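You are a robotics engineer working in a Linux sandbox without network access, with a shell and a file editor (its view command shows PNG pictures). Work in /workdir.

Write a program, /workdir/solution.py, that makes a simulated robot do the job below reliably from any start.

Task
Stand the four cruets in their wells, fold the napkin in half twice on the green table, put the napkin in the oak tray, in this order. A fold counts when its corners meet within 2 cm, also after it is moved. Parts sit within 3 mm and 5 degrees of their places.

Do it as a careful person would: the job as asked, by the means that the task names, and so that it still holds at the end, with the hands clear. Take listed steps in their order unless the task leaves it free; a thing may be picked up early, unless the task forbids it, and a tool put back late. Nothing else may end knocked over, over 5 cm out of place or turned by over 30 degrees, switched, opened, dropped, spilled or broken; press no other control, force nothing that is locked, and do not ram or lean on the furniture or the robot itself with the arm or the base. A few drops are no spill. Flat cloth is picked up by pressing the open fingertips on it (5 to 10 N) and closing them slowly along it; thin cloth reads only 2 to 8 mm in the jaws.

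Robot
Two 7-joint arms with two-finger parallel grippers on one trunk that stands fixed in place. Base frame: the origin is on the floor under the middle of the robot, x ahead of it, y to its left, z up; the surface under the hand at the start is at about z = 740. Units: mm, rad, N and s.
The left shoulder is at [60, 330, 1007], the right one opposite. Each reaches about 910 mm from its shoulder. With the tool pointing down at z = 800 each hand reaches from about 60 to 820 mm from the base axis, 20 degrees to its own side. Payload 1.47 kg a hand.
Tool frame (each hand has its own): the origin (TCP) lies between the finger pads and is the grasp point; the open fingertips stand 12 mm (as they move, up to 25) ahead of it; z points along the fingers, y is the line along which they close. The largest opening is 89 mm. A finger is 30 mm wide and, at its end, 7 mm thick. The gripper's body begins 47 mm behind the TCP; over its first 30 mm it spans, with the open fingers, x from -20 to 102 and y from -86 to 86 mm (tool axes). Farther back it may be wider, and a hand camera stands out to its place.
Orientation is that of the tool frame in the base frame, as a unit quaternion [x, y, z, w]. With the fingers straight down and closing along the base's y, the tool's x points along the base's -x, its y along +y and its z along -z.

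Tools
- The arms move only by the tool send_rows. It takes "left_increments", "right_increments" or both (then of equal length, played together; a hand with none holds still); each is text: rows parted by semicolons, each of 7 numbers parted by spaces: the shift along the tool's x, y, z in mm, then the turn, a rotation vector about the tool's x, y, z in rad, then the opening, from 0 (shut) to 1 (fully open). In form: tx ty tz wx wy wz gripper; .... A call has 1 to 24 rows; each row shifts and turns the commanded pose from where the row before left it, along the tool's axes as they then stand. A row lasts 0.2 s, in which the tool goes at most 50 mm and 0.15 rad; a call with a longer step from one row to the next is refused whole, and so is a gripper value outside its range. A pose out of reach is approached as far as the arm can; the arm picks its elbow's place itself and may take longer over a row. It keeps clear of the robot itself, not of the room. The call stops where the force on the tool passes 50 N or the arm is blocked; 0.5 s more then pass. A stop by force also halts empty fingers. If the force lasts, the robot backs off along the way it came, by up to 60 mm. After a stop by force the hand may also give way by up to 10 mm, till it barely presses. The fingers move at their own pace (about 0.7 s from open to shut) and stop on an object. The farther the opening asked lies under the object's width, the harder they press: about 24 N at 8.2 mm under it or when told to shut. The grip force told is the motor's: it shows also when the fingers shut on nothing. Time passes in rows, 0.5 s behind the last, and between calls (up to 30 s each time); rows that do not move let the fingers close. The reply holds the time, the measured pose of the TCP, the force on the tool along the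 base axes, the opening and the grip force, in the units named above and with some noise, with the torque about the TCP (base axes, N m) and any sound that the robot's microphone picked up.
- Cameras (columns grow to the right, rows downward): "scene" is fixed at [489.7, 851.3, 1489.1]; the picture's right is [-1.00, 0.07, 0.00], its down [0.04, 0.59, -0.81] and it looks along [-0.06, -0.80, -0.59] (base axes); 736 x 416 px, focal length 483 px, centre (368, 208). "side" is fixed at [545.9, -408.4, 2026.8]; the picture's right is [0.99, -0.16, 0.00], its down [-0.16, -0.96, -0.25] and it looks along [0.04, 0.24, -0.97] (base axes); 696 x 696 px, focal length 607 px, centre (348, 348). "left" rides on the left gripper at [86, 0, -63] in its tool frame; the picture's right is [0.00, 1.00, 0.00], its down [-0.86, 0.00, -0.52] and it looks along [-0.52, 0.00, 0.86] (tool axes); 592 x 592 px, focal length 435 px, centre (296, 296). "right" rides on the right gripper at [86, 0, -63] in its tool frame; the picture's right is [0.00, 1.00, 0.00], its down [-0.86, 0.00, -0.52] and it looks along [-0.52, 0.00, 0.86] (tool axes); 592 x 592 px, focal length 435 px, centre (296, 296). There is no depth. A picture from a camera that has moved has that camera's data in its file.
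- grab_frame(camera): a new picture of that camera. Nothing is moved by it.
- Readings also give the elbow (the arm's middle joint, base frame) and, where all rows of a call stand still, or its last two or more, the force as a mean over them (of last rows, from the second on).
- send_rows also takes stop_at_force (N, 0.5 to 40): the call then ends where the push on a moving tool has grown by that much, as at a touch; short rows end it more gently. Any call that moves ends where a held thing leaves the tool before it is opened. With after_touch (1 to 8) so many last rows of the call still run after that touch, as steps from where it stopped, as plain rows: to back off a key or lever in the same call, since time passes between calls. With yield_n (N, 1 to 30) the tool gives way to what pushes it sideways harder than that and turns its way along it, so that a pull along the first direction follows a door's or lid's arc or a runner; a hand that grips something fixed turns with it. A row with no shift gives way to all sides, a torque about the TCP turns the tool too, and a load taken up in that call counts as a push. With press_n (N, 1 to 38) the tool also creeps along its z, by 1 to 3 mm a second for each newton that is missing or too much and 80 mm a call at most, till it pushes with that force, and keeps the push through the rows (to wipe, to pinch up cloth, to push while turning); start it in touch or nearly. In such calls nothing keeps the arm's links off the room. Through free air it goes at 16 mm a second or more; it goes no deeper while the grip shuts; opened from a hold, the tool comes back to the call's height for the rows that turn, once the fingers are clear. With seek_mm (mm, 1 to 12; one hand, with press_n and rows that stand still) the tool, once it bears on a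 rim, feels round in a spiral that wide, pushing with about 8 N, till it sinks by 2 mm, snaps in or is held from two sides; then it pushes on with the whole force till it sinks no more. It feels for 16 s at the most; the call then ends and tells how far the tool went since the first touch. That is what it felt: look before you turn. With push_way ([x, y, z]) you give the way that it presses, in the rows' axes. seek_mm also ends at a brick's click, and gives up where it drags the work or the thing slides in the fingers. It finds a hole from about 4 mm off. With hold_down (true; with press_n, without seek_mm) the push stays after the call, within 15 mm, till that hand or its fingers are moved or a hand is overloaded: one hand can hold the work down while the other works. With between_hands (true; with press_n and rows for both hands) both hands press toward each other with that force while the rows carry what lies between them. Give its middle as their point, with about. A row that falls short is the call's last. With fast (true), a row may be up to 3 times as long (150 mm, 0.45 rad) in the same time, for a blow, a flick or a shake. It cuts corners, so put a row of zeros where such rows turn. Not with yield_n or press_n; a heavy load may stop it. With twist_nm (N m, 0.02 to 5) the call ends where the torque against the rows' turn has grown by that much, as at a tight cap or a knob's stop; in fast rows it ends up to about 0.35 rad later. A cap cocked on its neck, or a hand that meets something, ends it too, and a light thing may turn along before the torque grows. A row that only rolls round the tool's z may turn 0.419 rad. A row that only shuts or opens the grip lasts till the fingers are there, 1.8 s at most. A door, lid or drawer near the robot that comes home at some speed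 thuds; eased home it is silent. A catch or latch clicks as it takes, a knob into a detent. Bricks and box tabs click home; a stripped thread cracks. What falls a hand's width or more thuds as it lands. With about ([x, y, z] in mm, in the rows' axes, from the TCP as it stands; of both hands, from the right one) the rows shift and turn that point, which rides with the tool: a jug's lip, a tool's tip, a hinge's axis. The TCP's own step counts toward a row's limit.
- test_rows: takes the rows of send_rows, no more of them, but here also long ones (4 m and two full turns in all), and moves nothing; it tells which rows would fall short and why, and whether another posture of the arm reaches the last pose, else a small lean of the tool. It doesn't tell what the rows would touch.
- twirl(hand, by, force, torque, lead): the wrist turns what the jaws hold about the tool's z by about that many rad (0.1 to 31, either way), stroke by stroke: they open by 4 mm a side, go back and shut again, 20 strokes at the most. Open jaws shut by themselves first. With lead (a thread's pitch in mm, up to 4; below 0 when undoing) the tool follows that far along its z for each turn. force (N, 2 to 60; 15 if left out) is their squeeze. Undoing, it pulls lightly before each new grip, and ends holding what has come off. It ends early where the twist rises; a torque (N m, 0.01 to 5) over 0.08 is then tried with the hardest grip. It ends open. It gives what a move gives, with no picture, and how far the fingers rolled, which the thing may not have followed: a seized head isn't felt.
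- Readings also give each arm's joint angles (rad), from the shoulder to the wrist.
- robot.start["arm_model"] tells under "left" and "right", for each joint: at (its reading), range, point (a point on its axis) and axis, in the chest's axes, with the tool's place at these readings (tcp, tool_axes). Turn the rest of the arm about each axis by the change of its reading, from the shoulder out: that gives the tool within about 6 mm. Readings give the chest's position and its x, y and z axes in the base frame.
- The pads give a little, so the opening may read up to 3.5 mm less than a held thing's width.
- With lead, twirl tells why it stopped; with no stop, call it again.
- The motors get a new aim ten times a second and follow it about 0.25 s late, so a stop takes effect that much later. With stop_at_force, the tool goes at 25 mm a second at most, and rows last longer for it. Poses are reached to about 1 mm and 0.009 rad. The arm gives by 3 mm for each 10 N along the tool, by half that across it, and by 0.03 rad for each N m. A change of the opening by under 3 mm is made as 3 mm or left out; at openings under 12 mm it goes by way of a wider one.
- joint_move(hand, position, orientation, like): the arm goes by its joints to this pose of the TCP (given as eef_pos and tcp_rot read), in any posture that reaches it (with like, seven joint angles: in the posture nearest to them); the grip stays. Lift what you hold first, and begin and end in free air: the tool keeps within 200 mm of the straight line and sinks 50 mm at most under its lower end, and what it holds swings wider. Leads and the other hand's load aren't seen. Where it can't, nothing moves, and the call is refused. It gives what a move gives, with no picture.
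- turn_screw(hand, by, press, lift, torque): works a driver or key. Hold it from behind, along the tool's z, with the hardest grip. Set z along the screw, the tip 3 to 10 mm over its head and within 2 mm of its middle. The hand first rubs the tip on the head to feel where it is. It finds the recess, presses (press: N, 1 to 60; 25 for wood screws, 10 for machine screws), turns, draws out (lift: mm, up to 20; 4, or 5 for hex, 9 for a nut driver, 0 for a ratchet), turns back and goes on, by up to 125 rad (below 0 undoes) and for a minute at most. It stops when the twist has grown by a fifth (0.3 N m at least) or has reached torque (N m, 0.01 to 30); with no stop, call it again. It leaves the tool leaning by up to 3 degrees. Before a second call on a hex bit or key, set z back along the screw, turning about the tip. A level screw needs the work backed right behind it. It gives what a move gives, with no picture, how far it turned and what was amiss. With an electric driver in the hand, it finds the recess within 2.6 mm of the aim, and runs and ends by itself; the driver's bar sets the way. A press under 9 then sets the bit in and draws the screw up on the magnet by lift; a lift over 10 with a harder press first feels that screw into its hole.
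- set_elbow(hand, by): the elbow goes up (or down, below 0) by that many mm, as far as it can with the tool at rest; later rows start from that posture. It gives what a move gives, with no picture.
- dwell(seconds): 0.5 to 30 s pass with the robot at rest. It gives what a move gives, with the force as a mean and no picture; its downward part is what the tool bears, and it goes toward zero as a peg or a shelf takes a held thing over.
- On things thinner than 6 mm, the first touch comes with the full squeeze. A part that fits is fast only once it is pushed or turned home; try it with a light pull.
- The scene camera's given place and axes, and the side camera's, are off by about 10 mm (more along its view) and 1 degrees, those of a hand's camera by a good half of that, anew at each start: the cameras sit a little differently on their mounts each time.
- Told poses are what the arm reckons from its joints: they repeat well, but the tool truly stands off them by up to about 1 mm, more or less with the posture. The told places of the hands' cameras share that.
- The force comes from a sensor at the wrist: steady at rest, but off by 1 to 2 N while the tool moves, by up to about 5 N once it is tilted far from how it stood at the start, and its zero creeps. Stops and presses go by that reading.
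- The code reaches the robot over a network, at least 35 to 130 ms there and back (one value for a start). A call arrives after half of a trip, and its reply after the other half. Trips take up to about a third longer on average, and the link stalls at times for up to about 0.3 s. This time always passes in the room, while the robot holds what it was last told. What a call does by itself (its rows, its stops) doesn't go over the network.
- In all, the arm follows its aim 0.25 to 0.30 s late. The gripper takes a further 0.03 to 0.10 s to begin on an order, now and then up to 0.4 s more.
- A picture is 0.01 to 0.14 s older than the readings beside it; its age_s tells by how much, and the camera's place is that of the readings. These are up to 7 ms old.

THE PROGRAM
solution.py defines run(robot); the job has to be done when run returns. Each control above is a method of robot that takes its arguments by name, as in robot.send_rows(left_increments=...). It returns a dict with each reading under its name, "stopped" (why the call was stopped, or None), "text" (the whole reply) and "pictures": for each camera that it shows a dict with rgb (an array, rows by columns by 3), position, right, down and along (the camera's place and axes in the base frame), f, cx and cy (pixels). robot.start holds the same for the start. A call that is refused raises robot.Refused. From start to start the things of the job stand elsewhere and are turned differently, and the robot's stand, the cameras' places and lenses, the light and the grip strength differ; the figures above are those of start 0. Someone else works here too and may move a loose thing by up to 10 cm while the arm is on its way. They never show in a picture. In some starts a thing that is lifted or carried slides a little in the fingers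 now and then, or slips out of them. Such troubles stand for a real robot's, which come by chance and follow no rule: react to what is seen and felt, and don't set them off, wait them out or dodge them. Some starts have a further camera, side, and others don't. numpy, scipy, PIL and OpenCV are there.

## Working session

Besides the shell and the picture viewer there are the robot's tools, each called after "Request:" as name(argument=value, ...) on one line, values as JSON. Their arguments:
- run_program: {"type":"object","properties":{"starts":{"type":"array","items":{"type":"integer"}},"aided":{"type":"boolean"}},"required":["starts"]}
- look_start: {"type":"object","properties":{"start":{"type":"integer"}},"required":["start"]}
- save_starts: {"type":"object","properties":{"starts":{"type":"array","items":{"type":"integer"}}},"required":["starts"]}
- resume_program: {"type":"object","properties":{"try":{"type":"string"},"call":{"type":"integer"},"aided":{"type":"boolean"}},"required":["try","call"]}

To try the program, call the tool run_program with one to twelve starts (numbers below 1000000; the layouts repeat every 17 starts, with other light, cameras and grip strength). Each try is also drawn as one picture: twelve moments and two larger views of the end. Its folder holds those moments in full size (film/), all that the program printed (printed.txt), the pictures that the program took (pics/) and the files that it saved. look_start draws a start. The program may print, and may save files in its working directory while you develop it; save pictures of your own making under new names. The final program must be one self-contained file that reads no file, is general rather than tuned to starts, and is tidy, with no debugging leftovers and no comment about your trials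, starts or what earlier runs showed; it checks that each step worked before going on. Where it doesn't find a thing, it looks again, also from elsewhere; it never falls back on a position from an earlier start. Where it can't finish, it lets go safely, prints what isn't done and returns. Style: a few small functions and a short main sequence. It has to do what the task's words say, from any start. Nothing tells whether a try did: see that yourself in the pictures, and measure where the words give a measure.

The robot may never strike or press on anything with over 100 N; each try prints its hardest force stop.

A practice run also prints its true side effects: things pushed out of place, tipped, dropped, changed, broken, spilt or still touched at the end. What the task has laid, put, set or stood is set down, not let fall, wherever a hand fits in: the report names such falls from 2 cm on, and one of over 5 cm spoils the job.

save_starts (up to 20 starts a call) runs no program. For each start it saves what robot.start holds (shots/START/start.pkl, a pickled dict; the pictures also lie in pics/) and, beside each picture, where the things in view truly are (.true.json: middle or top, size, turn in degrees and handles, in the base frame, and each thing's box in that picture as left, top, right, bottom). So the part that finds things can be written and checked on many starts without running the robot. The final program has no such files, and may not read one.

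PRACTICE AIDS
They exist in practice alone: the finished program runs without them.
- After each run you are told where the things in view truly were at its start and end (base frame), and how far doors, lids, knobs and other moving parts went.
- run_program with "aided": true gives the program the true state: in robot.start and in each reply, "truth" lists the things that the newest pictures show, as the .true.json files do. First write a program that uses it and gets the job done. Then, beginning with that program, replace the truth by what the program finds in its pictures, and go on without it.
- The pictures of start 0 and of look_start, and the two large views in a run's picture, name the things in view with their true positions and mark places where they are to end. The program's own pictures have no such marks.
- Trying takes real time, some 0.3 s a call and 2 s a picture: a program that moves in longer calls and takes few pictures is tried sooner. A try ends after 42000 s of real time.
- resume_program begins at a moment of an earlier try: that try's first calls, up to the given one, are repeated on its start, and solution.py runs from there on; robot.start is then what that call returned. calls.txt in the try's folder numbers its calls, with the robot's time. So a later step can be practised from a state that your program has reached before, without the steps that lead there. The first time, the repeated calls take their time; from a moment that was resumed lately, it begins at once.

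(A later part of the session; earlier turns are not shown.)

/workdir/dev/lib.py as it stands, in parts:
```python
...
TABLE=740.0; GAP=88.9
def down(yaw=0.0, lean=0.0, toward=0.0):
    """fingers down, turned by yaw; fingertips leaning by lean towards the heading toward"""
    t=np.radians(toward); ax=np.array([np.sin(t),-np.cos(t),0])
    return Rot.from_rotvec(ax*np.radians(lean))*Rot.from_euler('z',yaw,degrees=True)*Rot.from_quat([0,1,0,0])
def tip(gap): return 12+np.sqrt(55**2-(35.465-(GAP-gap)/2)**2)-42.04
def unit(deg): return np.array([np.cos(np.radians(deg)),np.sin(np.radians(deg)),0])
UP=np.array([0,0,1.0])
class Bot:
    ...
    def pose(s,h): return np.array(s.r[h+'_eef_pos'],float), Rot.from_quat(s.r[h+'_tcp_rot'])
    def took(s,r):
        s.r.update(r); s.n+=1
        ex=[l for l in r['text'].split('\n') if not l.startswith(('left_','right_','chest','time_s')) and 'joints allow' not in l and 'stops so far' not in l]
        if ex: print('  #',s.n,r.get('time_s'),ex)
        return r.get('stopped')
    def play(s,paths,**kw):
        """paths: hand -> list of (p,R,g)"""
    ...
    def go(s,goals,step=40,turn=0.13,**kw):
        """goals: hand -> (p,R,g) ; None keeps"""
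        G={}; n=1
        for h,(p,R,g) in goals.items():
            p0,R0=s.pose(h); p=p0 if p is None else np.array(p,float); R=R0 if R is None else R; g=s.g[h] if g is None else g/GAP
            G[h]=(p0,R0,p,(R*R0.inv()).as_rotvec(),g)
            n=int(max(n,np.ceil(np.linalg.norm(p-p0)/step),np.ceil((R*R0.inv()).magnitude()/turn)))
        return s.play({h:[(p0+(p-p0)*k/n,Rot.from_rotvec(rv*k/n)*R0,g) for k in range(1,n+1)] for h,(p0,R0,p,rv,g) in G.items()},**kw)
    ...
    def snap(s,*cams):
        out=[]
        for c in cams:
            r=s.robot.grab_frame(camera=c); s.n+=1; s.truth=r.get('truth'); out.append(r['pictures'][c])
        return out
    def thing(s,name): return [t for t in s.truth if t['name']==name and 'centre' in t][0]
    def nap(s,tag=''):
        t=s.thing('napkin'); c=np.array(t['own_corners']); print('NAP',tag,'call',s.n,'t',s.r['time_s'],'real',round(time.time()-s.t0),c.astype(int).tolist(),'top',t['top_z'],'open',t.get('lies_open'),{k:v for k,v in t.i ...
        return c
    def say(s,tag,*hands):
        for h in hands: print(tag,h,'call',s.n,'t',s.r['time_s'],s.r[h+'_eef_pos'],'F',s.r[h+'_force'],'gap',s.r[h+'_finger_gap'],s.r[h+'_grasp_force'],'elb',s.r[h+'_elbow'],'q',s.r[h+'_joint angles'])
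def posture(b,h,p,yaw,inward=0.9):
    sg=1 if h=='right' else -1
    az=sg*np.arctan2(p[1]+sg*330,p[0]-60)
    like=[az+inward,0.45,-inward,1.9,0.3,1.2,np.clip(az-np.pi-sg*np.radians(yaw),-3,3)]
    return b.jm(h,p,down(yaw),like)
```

View /workdir/v/a.png

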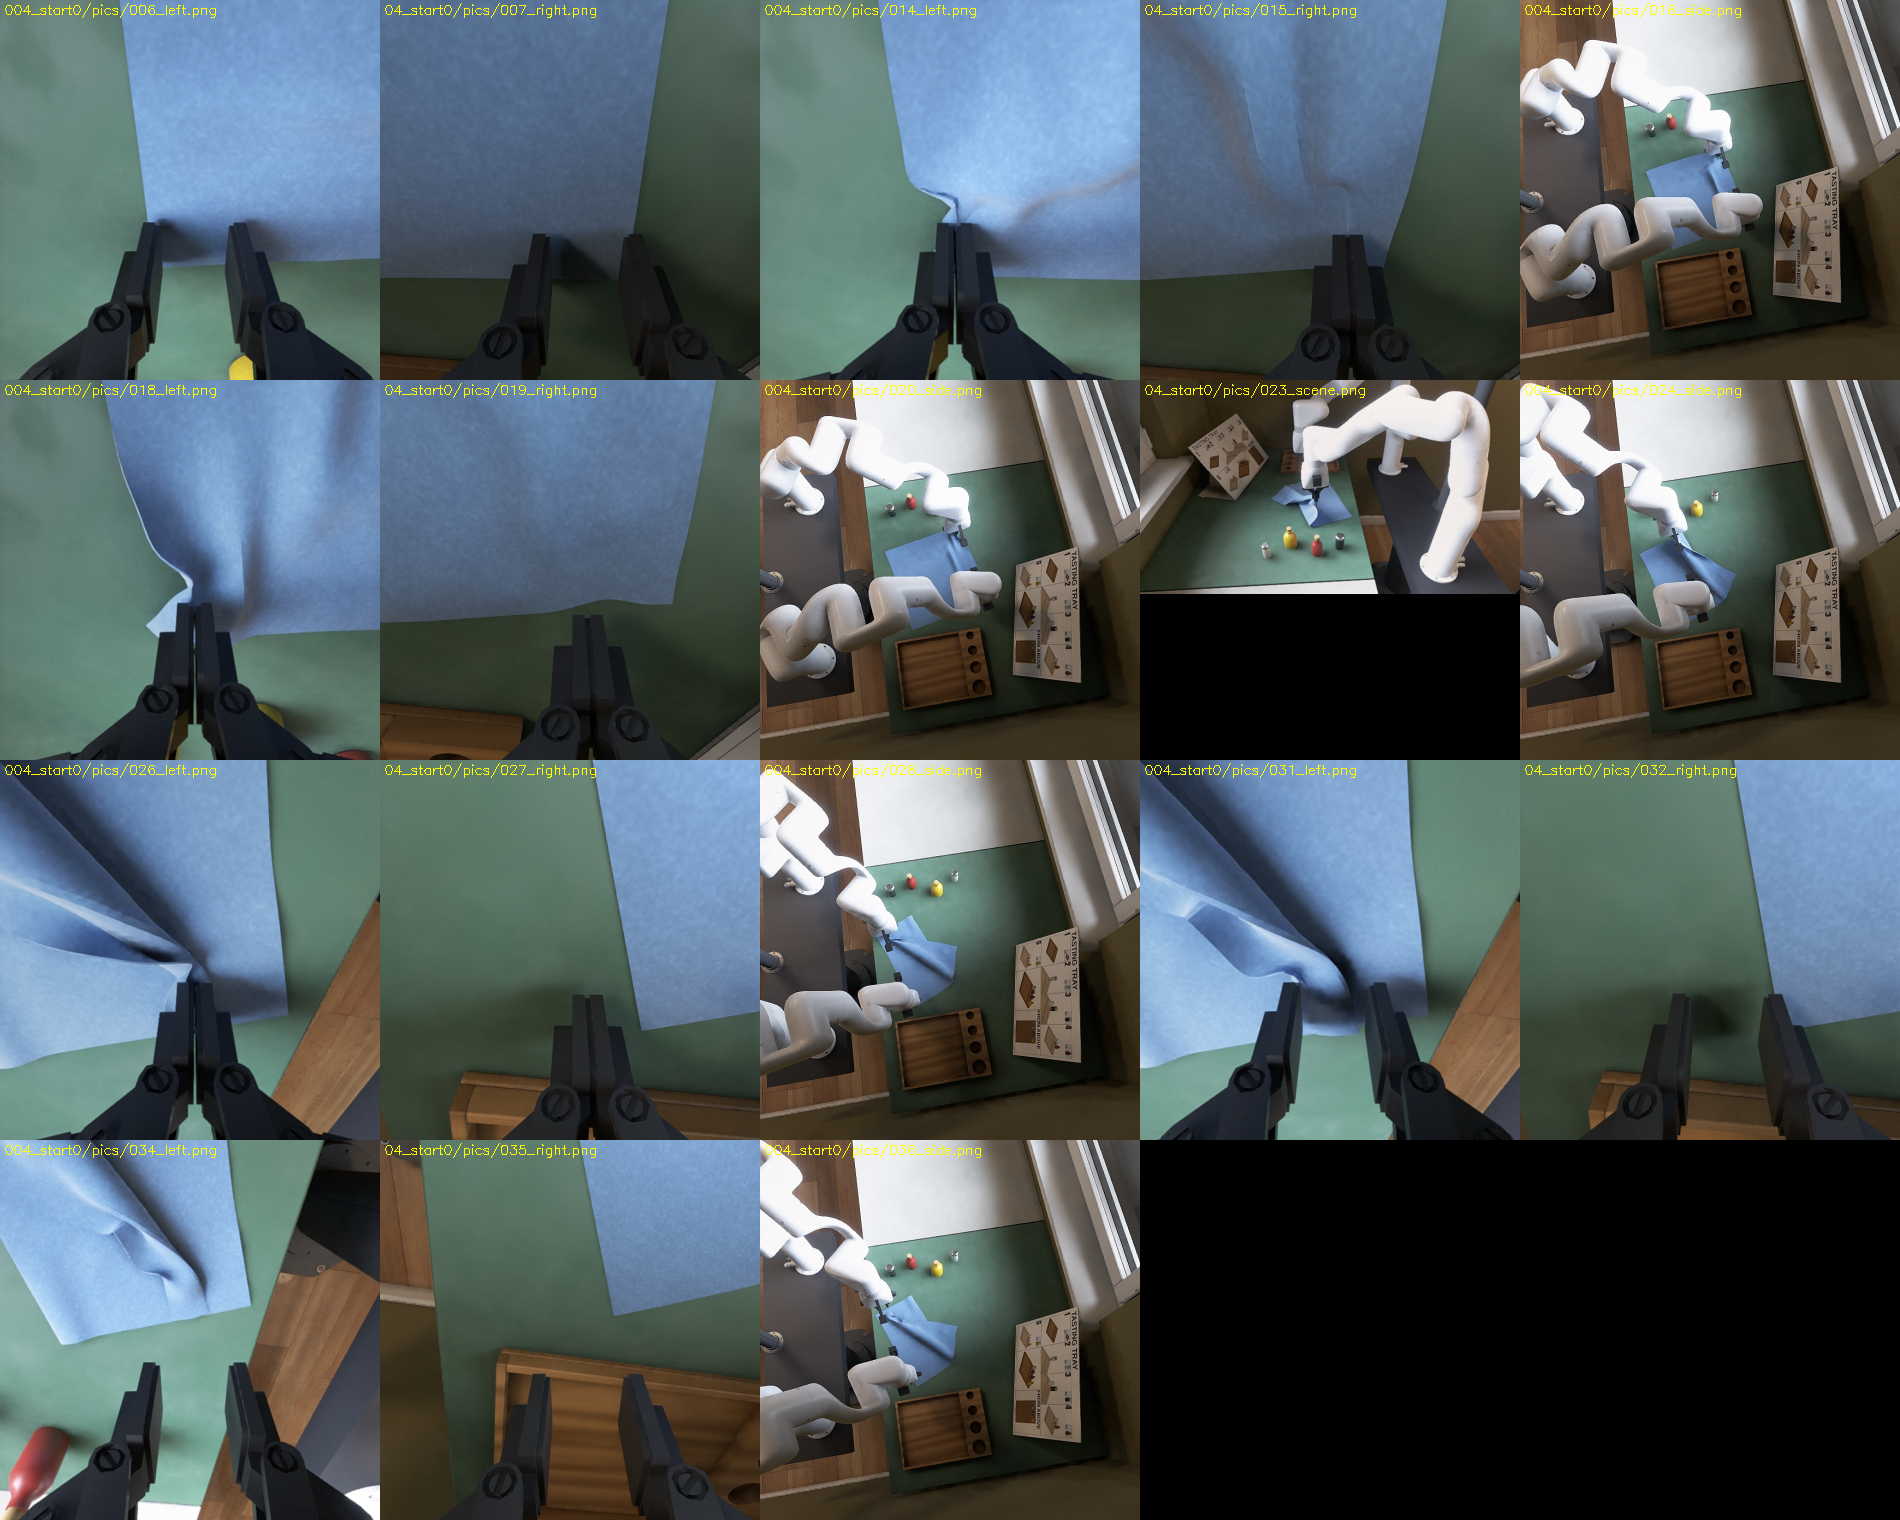

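```bash
cd /workdir; cat > tools/crop.py <<'E'
import sys,cv2,numpy as np
out=sys.argv[1]; cols=int(sys.argv[2]); x0,y0,x1,y1=map(int,sys.argv[3].split(',')); k=float(sys.argv[4]); fs=sys.argv[5:]
ims=[]
for f in fs:
    im=cv2.imread(f)[y0:y1,x0:x1]
    m=np.percentile(im,98); im=(255*np.clip(im/m,0,1)**0.8).astype(np.uint8)
    im=cv2.resize(im,None,fx=k,fy=k,interpolation=cv2.INTER_CUBIC)
    cv2.putText(im,f.replace('runs/','').replace('/pics','').replace('.png',''),(4,14),0,0.45,(0,255,255),1)
    ims.append(im)
while len(ims)%cols: ims.append(np.zeros_like(ims[0]))
cv2.imwrite(out,np.vstack([np.hstack(ims[i:i+cols]) for i in range(0,len(ims),cols)]))
E
p=runs/004_start0/pics; python3 tools/crop.py v/a.png 3 150,200,450,480 1.8 $p/014_left.png $p/015_right.png $p/018_left.png $p/026_left.png $p/031_left.png $p/019_right.png; python3 -c "import mujoco"; which gcc g++ cc clang
```

```text
which: no gcc in (/usr/local/sbin:/usr/local/bin:/usr/sbin:/usr/bin:/sbin:/bin)
which: no g++ in (/usr/local/sbin:/usr/local/bin:/usr/sbin:/usr/bin:/sbin:/bin)
which: no cc in (/usr/local/sbin:/usr/local/bin:/usr/sbin:/usr/bin:/sbin:/bin)
which: no clang in (/usr/local/sbin:/usr/local/bin:/usr/sbin:/usr/bin:/sbin:/bin)
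```

View /workdir/v/a.png

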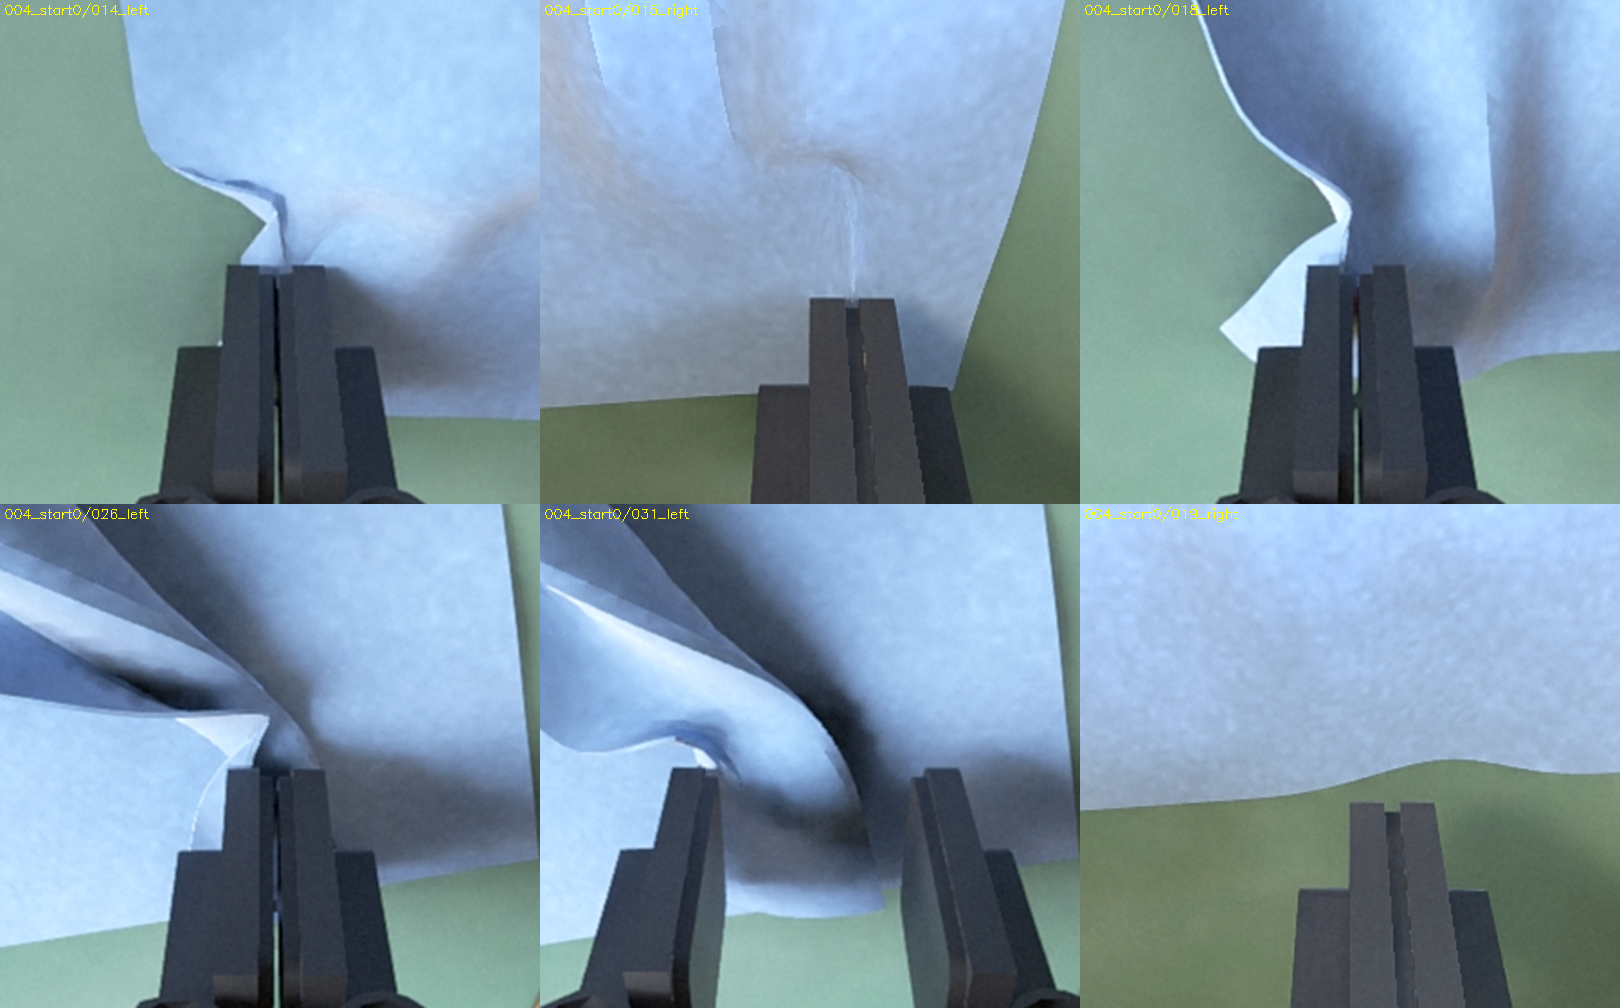

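```bash
cd /workdir; cat >> dev/lib.py <<'E'
def pinch(b,spots,op,force=6,steps=6):
    """spots: hand -> (point of inner pad on table, outward dir, R). inner finger stays"""
    def at(h,g,dz=0):
        p,o,R=spots[h]; q=p+o*g/2; q[2]=p[2]+tip(g)+dz; return q
    ops=op if isinstance(op,dict) else {h:op for h in spots}
    b.go({h:(at(h,ops[h],60),spots[h][2],ops[h]) for h in spots})
    b.go({h:(at(h,ops[h],3),spots[h][2],ops[h]) for h in spots},step=25)
    b.play({h:[(*b.pose(h),ops[h]/GAP)]*2 for h in spots},press_n=force); b.say('pressed',*spots)
    paths={}
    for h in spots:
        p0,R0=b.pose(h); gs=list(np.linspace(ops[h],0,steps+1)[1:])
        paths[h]=[(p0+at(h,g)-at(h,ops[h]),R0,g/GAP) for g in gs]; paths[h].append(paths[h][-1])
    b.play(paths,press_n=force); b.say('closed',*spots)
def axes(FR,FL,NL,NR):
    u=(FR+FL-NL-NR); u[2]=0; u/=np.linalg.norm(u); v=np.cross(UP,u); return u,v,np.degrees(np.arctan2(u[1],u[0]))
def flat(p,z=TABLE): return np.array([p[0],p[1],z],float)
def variant(robot,table):
    k=robot.start['left_eef_pos']
    return table[min(table,key=lambda s:np.linalg.norm(np.array(KEY[s])-k))]
E
python3 - <<'E' >> dev/lib.py
import pickle
print('KEY=',{s:pickle.load(open(f'shots/{s}/start.pkl','rb'))['left_eef_pos'] for s in range(17)})
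E
cat > dev/e2.py <<'E'
def run(robot):
    import os; print(os.getcwd())
    V=variant(robot,{0:dict(op=dict(left=56,right=45),d=dict(left=60,right=49),lean=0),
                     1:dict(op=dict(left=45,right=55),d=dict(left=30,right=42),lean=35),
                     14:dict(op=dict(left=56,right=70),d=dict(left=60,right=74),lean=35)})
    print(V)
    b=Bot(robot); FR,FL,NL,NR=b.nap('start'); u,v,a=axes(FR,FL,NL,NR)
    posture(b,'right',[480,-200,950],-90); posture(b,'left',[480,200,950],90,0.0)
    R={'left':down(a+90),'right':down(a-90)}; d=V['d']
    P={'left':flat(FL-u*d['left']-v*16),'right':flat(FR-u*d['right']+v*16)}
    pinch(b,{h:(P[h],u,R[h]) for h in P},V['op'])
    b.snap('left','right'); b.nap('pinched')
    L=np.linalg.norm(FL-NL)
    def at(h,t):
        span=L-d[h]-d[h]
        Rr=down(a+(90 if h=='left' else -90),V['lean']*t,a)
        q=P[h]-u*span*(1-np.cos(np.pi*t))/2+UP*(95*np.sin(np.pi*t)+10*t)
        return q-Rr.apply([0,0,25]),Rr,0
    ts=np.linspace(0,1,17)[1:]
    b.play({h:[at(h,t) for t in ts[:7]] for h in P}); b.say('mid',*P); b.snap('left','right'); b.nap('mid')
    b.play({h:[at(h,t) for t in ts[7:]] for h in P}); b.say('laid',*P); b.snap('left','right'); b.nap('laid')
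    b.go({h:(b.pose(h)[0]+UP*10,None,30) for h in P}); b.snap('left','right'); b.nap('opened')
    b.go({h:(b.pose(h)[0]+UP*60-u*60,None,None) for h in P},step=20); b.snap('left','right','side'); b.nap('end')
E
cat dev/lib.py dev/e2.py > solution.py
```

```text
(no output)
```

Request:
run_program(starts=[0,1,14], aided=true)

```text
start 0: the program ran to its end; ended at 22 s after 21 calls; force stops 0; side effects: none; picture: runs/005_start0/film.png
truly, at the start (base frame, mm): salt shaker middle [670.0, 241.0, 771.0], turned 95.0 degrees; pepper shaker middle [401.0, 217.0, 773.0], turned 11.0 degrees; vinegar cruet middle [487.0, 240.0, 785.0], turned -128.0 degrees; oil cruet middle [587.0, 194.0, 785.0], turned 138.0 degrees; napkin middle [531.0, -85.0, 741.0], its own corners [[723.0, -226.0, 741.0], [671.0, 106.0, 741.0], [339.0, 54.0, 741.0], [387.0, -273.0, 741.0]], 100% lying open; green table top [695.0, -133.0, 740.0], turned 90.0 degrees; oak tray top [474.0, -430.0, 748.0], turned 90.0 degrees; oak tray middle [510.0, -430.0, 752.0], turned -90.0 degrees
truly, at the end (base frame, mm): salt shaker middle [670.0, 241.0, 771.0], turned 95.0 degrees; pepper shaker middle [401.0, 217.0, 773.0], turned 11.0 degrees; vinegar cruet middle [487.0, 240.0, 785.0], turned -128.0 degrees; oil cruet middle [587.0, 194.0, 785.0], turned 138.0 degrees; napkin middle [447.0, -99.0, 742.0], its own corners [[460.0, -259.0, 745.0], [400.0, 61.0, 745.0], [342.0, 52.0, 741.0], [398.0, -279.0, 741.0]], 48% lying open; green table top [695.0, -133.0, 740.0], turned 90.0 degrees; oak tray top [474.0, -430.0, 748.0], turned 90.0 degrees; oak tray middle [510.0, -430.0, 752.0], turned -90.0 degrees
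/workdir/runs/005_start0
{'op': {'left': 56, 'right': 45}, 'd': {'left': 60, 'right': 49}, 'lean': 0}
NAP start call 0 t 0.0 real 0 [[723, -226, 741], [671, 106, 741], [339, 54, 741], [387, -273, 741]] top 752.0 open 1.0 {}
pressed left call 5 t 10.5 [643.1, 84.9, 763.5] F [-0.9, 0.2, 4.9] gap 56.5 0.9 elb [281.1, 221.9, 1174.1] q [0.476, 0.799, -0.105, 1.485, 0.106, 0.86, -1.084]
pressed right call 5 t 10.5 [695.4, -214.3, 764.7] F [-0.8, -0.6, 6.6] gap 46.1 1.3 elb [300.9, -239.1, 1156.9] q [0.429, 0.874, -0.347, 1.395, 0.33, 0.927, -1.716]
closed left call 6 t 12.6 [617.0, 80.6, 766.3] F [1.4, -0.3, 5.9] gap 2.5 6.6 elb [266.0, 222.0, 1193.0] q [0.504, 0.721, -0.103, 1.613, 0.098, 0.81, -1.059]
closed right call 6 t 12.6 [675.2, -217.1, 765.9] F [1.3, 0.5, 5.8] gap 2.2 6.5 elb [288.1, -240.0, 1174.8] q [0.449, 0.801, -0.346, 1.522, 0.326, 0.871, -1.735]
NAP pinched call 8 t 12.6 real 85 [[679, -235, 740], [630, 98, 740], [346, 52, 741], [399, -280, 741]] top 757.0 open 0.88 {}
mid left call 9 t 15.0 [525.7, 69.5, 858.1] F [0.3, 0.0, 0.1] gap 2.5 6.4 elb [185.0, 252.1, 1265.9] q [0.59, 0.34, -0.087, 1.929, 0.044, 0.881, -0.949]
mid right call 9 t 15.0 [575.0, -231.4, 858.0] F [0.2, 0.0, 0.0] gap 2.2 7.1 elb [191.0, -269.9, 1268.0] q [0.578, 0.337, -0.417, 1.97, 0.171, 0.873, -1.644]
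NAP mid call 11 t 15.0 real 132 [[577, -248, 829], [528, 83, 816], [342, 53, 741], [398, -280, 741]] top 848.0 open 0.61 {}
laid left call 12 t 17.7 [401.1, 47.4, 777.7] F [0.1, -0.9, 6.3] gap 2.5 6.5 elb [154.0, 251.0, 1278.0] q [0.698, 0.25, -0.007, 2.354, 0.005, 0.532, -0.735]
laid right call 12 t 17.7 [435.7, -252.8, 775.3] F [0.2, -0.2, 0.5] gap 2.2 6.9 elb [140.0, -298.9, 1292.1] q [0.613, 0.12, -0.396, 2.559, 0.093, 0.482, -1.58]
NAP laid call 14 t 17.7 real 186 [[439, -269, 747], [411, 61, 743], [342, 52, 741], [398, -279, 741]] top 768.0 open 0.48 {}
NAP opened call 17 t 19.3 real 218 [[460, -259, 745], [411, 58, 743], [342, 52, 741], [398, -279, 741]] top 760.0 open 0.48 {}
NAP end call 21 t 21.2 real 241 [[460, -259, 745], [400, 61, 745], [342, 52, 741], [398, -279, 741]] top 760.0 open 0.48 {}

start 1: the program ran to its end; ended at 23 s after 21 calls; force stops 0; side effects: none; picture: runs/005_start1/film.png
truly, at the start (base frame, mm): salt shaker middle [371.0, 152.0, 771.0], turned -142.0 degrees; pepper shaker middle [664.0, 115.0, 773.0], turned 132.0 degrees; vinegar cruet middle [674.0, 187.0, 785.0], turned 78.0 degrees; oil cruet middle [439.0, 161.0, 785.0], turned 8.0 degrees; napkin middle [467.0, -134.0, 741.0], its own corners [[650.0, -287.0, 741.0], [619.0, 48.0, 741.0], [284.0, 17.0, 741.0], [312.0, -313.0, 741.0]], 100% lying open; green table top [645.0, -183.0, 740.0], turned 90.0 degrees; oak tray top [424.0, -480.0, 748.0], turned 90.0 degrees; oak tray middle [460.0, -480.0, 752.0], turned -90.0 degrees
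truly, at the end (base frame, mm): salt shaker middle [371.0, 152.0, 771.0], turned -142.0 degrees; pepper shaker middle [664.0, 115.0, 773.0], turned 132.0 degrees; vinegar cruet middle [674.0, 187.0, 785.0], turned 78.0 degrees; oil cruet middle [439.0, 161.0, 785.0], turned 8.0 degrees; napkin middle [414.0, -160.0, 743.0], its own corners [[339.0, -316.0, 757.0], [581.0, -113.0, 741.0], [299.0, 22.0, 741.0], [310.0, -317.0, 741.0]], 62% lying open; green table top [645.0, -183.0, 740.0], turned 90.0 degrees; oak tray top [424.0, -480.0, 748.0], turned 90.0 degrees; oak tray middle [460.0, -480.0, 752.0], turned -90.0 degrees
: [-0.209, 0.991]']
  # 2 7.2 ['head pan, tilt: [-0.209, 0.991]']
  # 3 9.2 ['head pan, tilt: [-0.209, 0.991]']
  # 4 10.4 ['head pan, tilt: [-0.209, 0.991]']
  # 5 11.4 ['head pan, tilt: [-0.209, 0.991]']
pressed left call 5 t 11.4 [612.7, 32.0, 764.3] F [-0.7, 0.5, 4.2] gap 45.3 0.8 elb [275.1, 217.1, 1179.1] q [0.478, 0.778, 0.019, 1.515, -0.017, 0.846, -0.977]
pressed right call 5 t 11.4 [634.5, -271.8, 763.7] F [-1.3, -0.5, 5.6] gap 55.7 1.4 elb [266.9, -253.9, 1206.9] q [0.438, 0.668, -0.382, 1.773, 0.335, 0.761, -1.772]
  # 6 13.4 ['head pan, tilt: [-0.209, 0.991]']
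closed left call 6 t 13.4 [591.2, 30.1, 765.0] F [1.2, 0.0, 5.2] gap 0.0 16.9 elb [264.2, 219.1, 1193.2] q [0.49, 0.717, 0.026, 1.623, -0.021, 0.794, -0.96]
closed right call 6 t 13.4 [608.9, -273.9, 766.5] F [1.2, 0.5, 6.4] gap 2.8 5.4 elb [250.9, -258.0, 1224.0] q [0.456, 0.588, -0.382, 1.901, 0.332, 0.705, -1.778]
NAP pinched call 8 t 13.4 real 79 [[611, -288, 741], [603, 40, 740], [289, 18, 741], [319, -316, 741]] top 756.0 open 0.95 {}
  # 9 15.7 ['head pan, tilt: [-0.209, 0.991]']
mid left call 9 t 15.7 [471.1, 18.7, 858.1] F [0.0, -0.1, 0.1] gap 0.0 16.9 elb [141.1, 258.9, 1285.0] q [0.744, 0.192, -0.049, 2.203, -0.326, 0.585, -0.532]
mid right call 9 t 15.7 [496.7, -283.4, 857.5] F [0.2, -0.1, -0.3] gap 2.3 3.7 elb [95.0, -337.0, 1302.8] q [0.614, -0.073, -0.515, 2.555, -0.103, 0.394, -1.473]
NAP mid call 11 t 15.7 real 115 [[505, -297, 834], [630, -30, 741], [300, 23, 741], [312, -316, 741]] top 847.0 open 0.8 {}
  # 12 19.1 ['head pan, tilt: [-0.209, 0.991]']
laid left call 12 t 19.1 [301.2, 5.2, 771.5] F [0.1, 0.1, 0.2] gap 0.0 16.2 elb [111.1, 239.1, 1286.0] q [1.011, 0.18, 0.096, 2.539, -1.312, 0.599, 0.805]
laid right call 12 t 19.1 [341.3, -298.1, 770.2] F [-0.2, 0.4, 0.3] gap 2.3 4.1 elb [41.1, -468.0, 1270.0] q [1.052, -0.492, -1.37, 3.004, -2.611, 0.386, 0.497]
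NAP laid call 14 t 19.1 real 168 [[357, -312, 751], [581, -113, 741], [299, 22, 741], [311, -317, 741]] top 772.0 open 0.62 {}
  # 15 20.6 ['head pan, tilt: [-0.209, 0.991]']
NAP opened call 17 t 20.6 real 192 [[357, -311, 759], [581, -113, 741], [299, 22, 741], [310, -317, 741]] top 772.0 open 0.62 {}
  # 18 22.9 ["right hand out of reach, approached as far as the arm can: row 3 (row 3: the arm would meet the robot's body; short by 9.0 mm and 0.0 rad)", 'head pan, tilt: [-0.209, 0.991]']
NAP end call 21 t 22.9 real 227 [[339, -316, 757], [581, -113, 741], [299, 22, 741], [310, -317, 741]] top 772.0 open 0.62 {}

start 14: the program ran to its end; ended at 21 s after 21 calls; force stops 0; side effects: none; picture: runs/005_start14/film.png
truly, at the start (base frame, mm): salt shaker middle [550.0, 281.0, 771.0], turned -129.0 degrees; pepper shaker middle [653.0, 342.0, 773.0], turned 91.0 degrees; vinegar cruet middle [408.0, 330.0, 785.0], turned 124.0 degrees; oil cruet middle [737.0, 279.0, 785.0], turned -90.0 degrees; napkin middle [521.0, 6.0, 741.0], its own corners [[701.0, -150.0, 741.0], [675.0, 186.0, 741.0], [341.0, 160.0, 741.0], [363.0, -170.0, 741.0]], 100% lying open; green table top [695.0, -33.0, 740.0], turned 90.0 degrees; oak tray top [474.0, -330.0, 748.0], turned 90.0 degrees; oak tray middle [510.0, -330.0, 752.0], turned -90.0 degrees
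truly, at the end (base frame, mm): salt shaker middle [550.0, 281.0, 771.0], turned -129.0 degrees; pepper shaker middle [653.0, 342.0, 773.0], turned 91.0 degrees; vinegar cruet middle [408.0, 330.0, 785.0], turned 124.0 degrees; oil cruet middle [737.0, 279.0, 785.0], turned -90.0 degrees; napkin middle [444.0, -3.0, 742.0], its own corners [[459.0, -168.0, 742.0], [427.0, 159.0, 743.0], [348.0, 161.0, 741.0], [368.0, -176.0, 741.0]], 50% lying open; green table top [695.0, -33.0, 740.0], turned 90.0 degrees; oak tray top [474.0, -330.0, 748.0], turned 90.0 degrees; oak tray middle [510.0, -330.0, 752.0], turned -90.0 degrees
/workdir/runs/005_start14
{'op': {'left': 56, 'right': 70}, 'd': {'left': 60, 'right': 74}, 'lean': 35}
NAP start call 0 t 0.0 real 0 [[701, -150, 741], [675, 186, 741], [341, 160, 741], [363, -170, 741]] top 752.0 open 1.0 {}
pressed left call 5 t 9.8 [645.2, 168.7, 762.9] F [-0.9, 0.5, 5.4] gap 56.4 0.9 elb [281.0, 258.1, 1193.0] q [0.333, 0.717, -0.079, 1.63, 0.075, 0.796, -1.278]
pressed right call 5 t 9.8 [661.9, -135.9, 759.9] F [-1.1, -0.1, 4.9] gap 70.4 1.0 elb [282.8, -217.0, 1168.0] q [0.527, 0.826, -0.284, 1.478, 0.276, 0.876, -1.491]
closed left call 6 t 11.8 [618.6, 165.6, 765.9] F [1.1, 0.0, 5.6] gap 2.8 4.1 elb [262.9, 259.1, 1212.2] q [0.356, 0.634, -0.079, 1.77, 0.065, 0.73, -1.257]
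closed right call 6 t 11.8 [627.9, -136.6, 766.1] F [0.6, 1.0, 6.8] gap 4.0 4.2 elb [259.9, -219.0, 1197.0] q [0.569, 0.705, -0.286, 1.677, 0.267, 0.785, -1.485]
NAP pinched call 8 t 11.8 real 73 [[631, -156, 740], [635, 181, 740], [344, 162, 741], [364, -174, 741]] top 764.0 open 0.87 {}
mid left call 9 t 14.7 [522.4, 160.0, 857.2] F [-0.3, -1.0, -0.1] gap 2.5 2.8 elb [136.0, 295.0, 1293.2] q [0.531, 0.11, -0.154, 2.33, -0.209, 0.485, -0.942]
mid right call 9 t 14.7 [543.9, -145.9, 857.3] F [-0.2, 1.5, -0.2] gap 2.5 28.1 elb [146.1, -271.1, 1286.1] q [0.808, 0.19, -0.426, 2.253, -0.026, 0.475, -1.218]
NAP mid call 11 t 14.7 real 129 [[552, -164, 833], [541, 173, 823], [348, 161, 741], [361, -174, 741]] top 852.0 open 0.6 {}
laid left call 12 t 17.9 [386.9, 150.1, 769.8] F [-0.5, -0.1, -0.4] gap 2.5 3.1 elb [122.0, 294.0, 1295.9] q [0.468, 0.066, 0.075, 2.695, -1.955, 0.365, 0.923]
laid right call 12 t 17.9 [424.6, -152.7, 769.6] F [0.1, 0.6, 1.0] gap 2.5 27.7 elb [141.1, -273.9, 1288.0] q [0.787, 0.164, -0.347, 2.555, -2.269, 0.213, 1.052]
NAP laid call 14 t 17.9 real 196 [[441, -171, 749], [416, 163, 742], [348, 161, 741], [370, -176, 741]] top 766.0 open 0.5 {}
NAP opened call 17 t 19.4 real 226 [[461, -167, 743], [427, 159, 743], [348, 161, 741], [368, -176, 741]] top 758.0 open 0.5 {}
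NAP end call 21 t 21.2 real 249 [[459, -168, 742], [427, 159, 743], [348, 161, 741], [368, -176, 741]] top 758.0 open 0.5 {}
```

```bash
cd /workdir; for s in 0 14; do ls runs/005_start$s/pics/*.png | grep -v -e 000_ -e side; done > /tmp/l; python3 tools/crop.py v/a.png 5 100,130,492,480 1.0 $(grep left /tmp/l | head -5) $(grep right /tmp/l | head -5) $(grep left /tmp/l | tail -5) $(grep right /tmp/l | tail -5) $(ls runs/005_start1/pics/*right.png | grep -v 000_)
```

```text
(no output)
```

View /workdir/v/a.png

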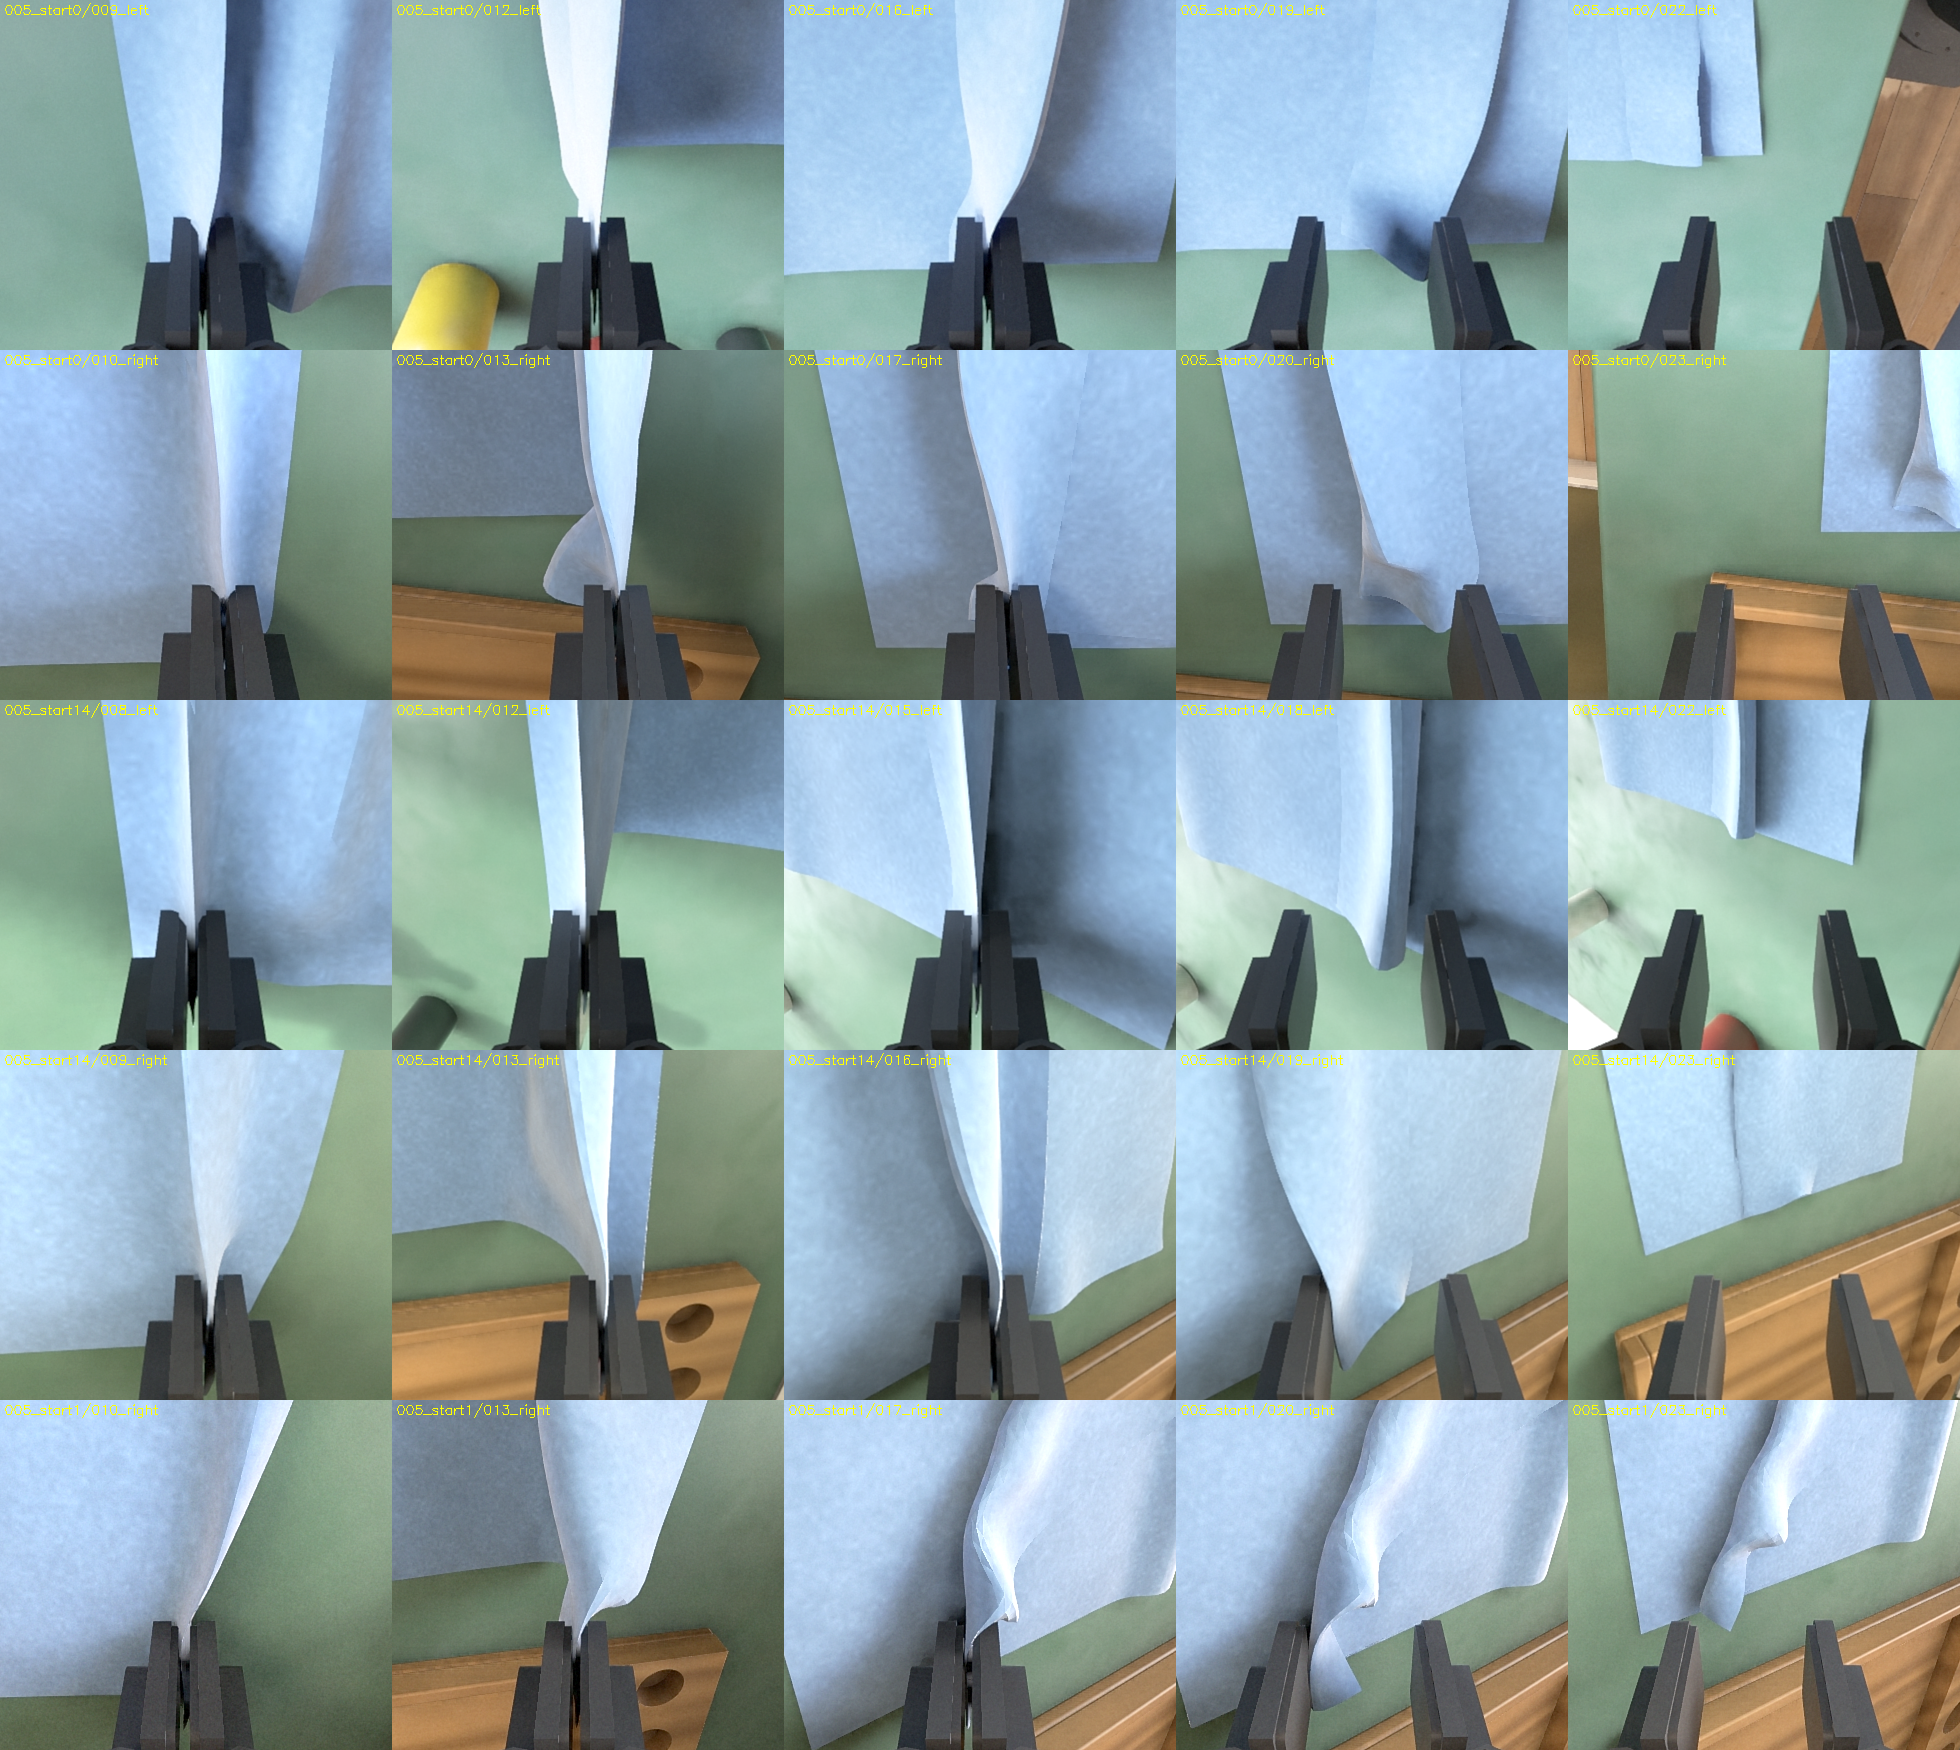

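```bash
cd /workdir; sed -i "s/'chest','time_s'))/'chest','time_s','head pan'))/" dev/lib.py; cat >> dev/lib.py <<'E'
def pinch2(b,spots,op,force=6,steps=6,keep=0.0,deep=0):
    """spots: hand -> (centre on the table, R, shift of the centre while closing)"""
    def at(h,g,dz=0):
        p,R,sh=spots[h]; return p+sh*(1-g/op)+UP*(tip(g)+dz)
    b.go({h:(at(h,op,50),spots[h][1],op) for h in spots})
    b.go({h:(at(h,op,3),spots[h][1],op) for h in spots},step=25)
    b.play({h:[(*b.pose(h),op/GAP)]*2 for h in spots},press_n=force); b.say('pressed',*spots)
    paths={}
    for h in spots:
        p0,R0=b.pose(h); gs=list(np.linspace(op,0,steps+1)[1:])
        paths[h]=[(p0+at(h,g)-at(h,op),R0,g/GAP) for g in gs]; paths[h].append(paths[h][-1])
    b.play(paths,press_n=force); b.say('closed',*spots)
def laypath(end,head,yaw,hang,lean,lean0=0,endz=10,n=14):
    """fingertip path ending over `end`, moving along heading head"""
    d=unit(head); out=[]
    for t in np.linspace(0,1,n+1):
        z=np.interp(t,[0,0.25,0.9,1],[hang+10,hang-18,endz+4,endz]); x=np.interp(t,[0,0.25,0.9,1],[0,50,hang+25,hang+40])-(hang+40)
        R=down(yaw,lean0+(lean-lean0)*t,head+180)
        out.append((end+d*x+UP*z-R.apply([0,0,25]),R,0))
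    return out
def spread(c):
    return 'pairs R %.0f L %.0f all %.0f'%(np.linalg.norm(c[0]-c[3]),np.linalg.norm(c[1]-c[2]),max(np.linalg.norm(p-q) for p in c for q in c))
E
cat > dev/e3.py <<'E'
def run(robot):
    V=variant(robot,{0:dict(op=56,inset=20,lean=30,lean0=0,op2=60,x2=85),
                     1:dict(op=56,inset=45,lean=20,lean0=20,op2=70,x2=110),
                     14:dict(op=70,inset=45,lean=30,lean0=15,op2=60,x2=50),
                     11:dict(op=48,inset=70,lean=0,lean0=0,op2=80,x2=85)})
    print(V)
    b=Bot(robot); FR,FL,NL,NR=b.nap('start'); u,v,a=axes(FR,FL,NL,NR); tray=np.array(b.thing('oak tray')['centre'])
    posture(b,'right',[480,-200,950],-90); posture(b,'left',[480,200,950],90,0.0)
    Y={'left':90,'right':-90}
    P={'left':flat((FL+NL)/2-v*V['inset']),'right':flat((FR+NR)/2+v*V['inset'])}
    pinch2(b,{h:(P[h],down(a+Y[h]),0*UP) for h in P},V['op'])
    b.snap('left'); b.nap('pinched')
    hang=170-V['op']/2; w=np.linalg.norm(P['left']-P['right'])+4; mid=(P['left']+P['right'])/2
    b.go({h:(b.pose(h)[0]+UP*(hang+12),None,None) for h in P},step=25); b.say('up',*P); b.snap('left','scene'); b.nap('up')
    end=np.array([470,tray[1]+335,TABLE])
    paths={h:laypath(end+unit(Y[h])*w/2,180,Y[h],hang,V['lean'],V['lean0']) for h in P}
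    b.go({h:(paths[h][0][0],paths[h][0][1],None) for h in P},step=25)
    b.play({h:paths[h][1:7] for h in P}); b.snap('left','scene'); b.nap('mid')
    b.play({h:paths[h][7:] for h in P}); b.say('laid',*P); b.snap('left'); b.nap('laid')
    b.go({h:(b.pose(h)[0]+UP*6,None,24) for h in P})
    b.go({h:(b.pose(h)[0]+UP*60-unit(0)*35,None,None) for h in P},step=20)
    b.go({'left':([450,330,950],down(90),None),'right':(end+[85,0,230],down(-180),None)})
    b.snap('right','side'); c=b.nap('fold1'); print(spread(c))
    Rr,Ll=(c[0]+c[3])/2,(c[1]+c[2])/2; v=flat(Ll-Rr,0); v/=np.linalg.norm(v); u=np.cross(v,UP); a=np.degrees(np.arctan2(u[1],u[0]))
    p=flat((Rr+Ll)/2-u*(170-V['x2']))
    h='right'
    pinch2(b,{h:(p+UP*2,down(a-180),0*UP)},V['op2']); b.snap('right'); b.nap('pinched2')
    hang=170-V['op2']/2
    b.go({h:(b.pose(h)[0]+UP*(hang+12),None,None)},step=25); b.say('up',h); b.snap('right','scene'); b.nap('up2')
    end=p+unit(90)*70
    path=laypath(end,90,-180,hang,V['lean'],V['lean0'],14)
    b.go({h:(path[0][0],path[0][1],None)},step=25)
    b.play({h:path[1:7]}); b.snap('right','scene'); b.nap('mid2')
    b.play({h:path[7:]}); b.say('laid',h); b.snap('right'); b.nap('laid2')
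    b.go({h:(b.pose(h)[0]+UP*6,None,28)})
    b.go({h:(b.pose(h)[0]+UP*60+unit(90)*35,None,None)},step=20)
    b.go({h:(end+[0,-60,150],down(-180),GAP)})
    b.snap('right','side'); c=b.nap('fold2'); print(spread(c))
E
cat dev/lib.py dev/e3.py > solution.py
```

```text
(no output)
```

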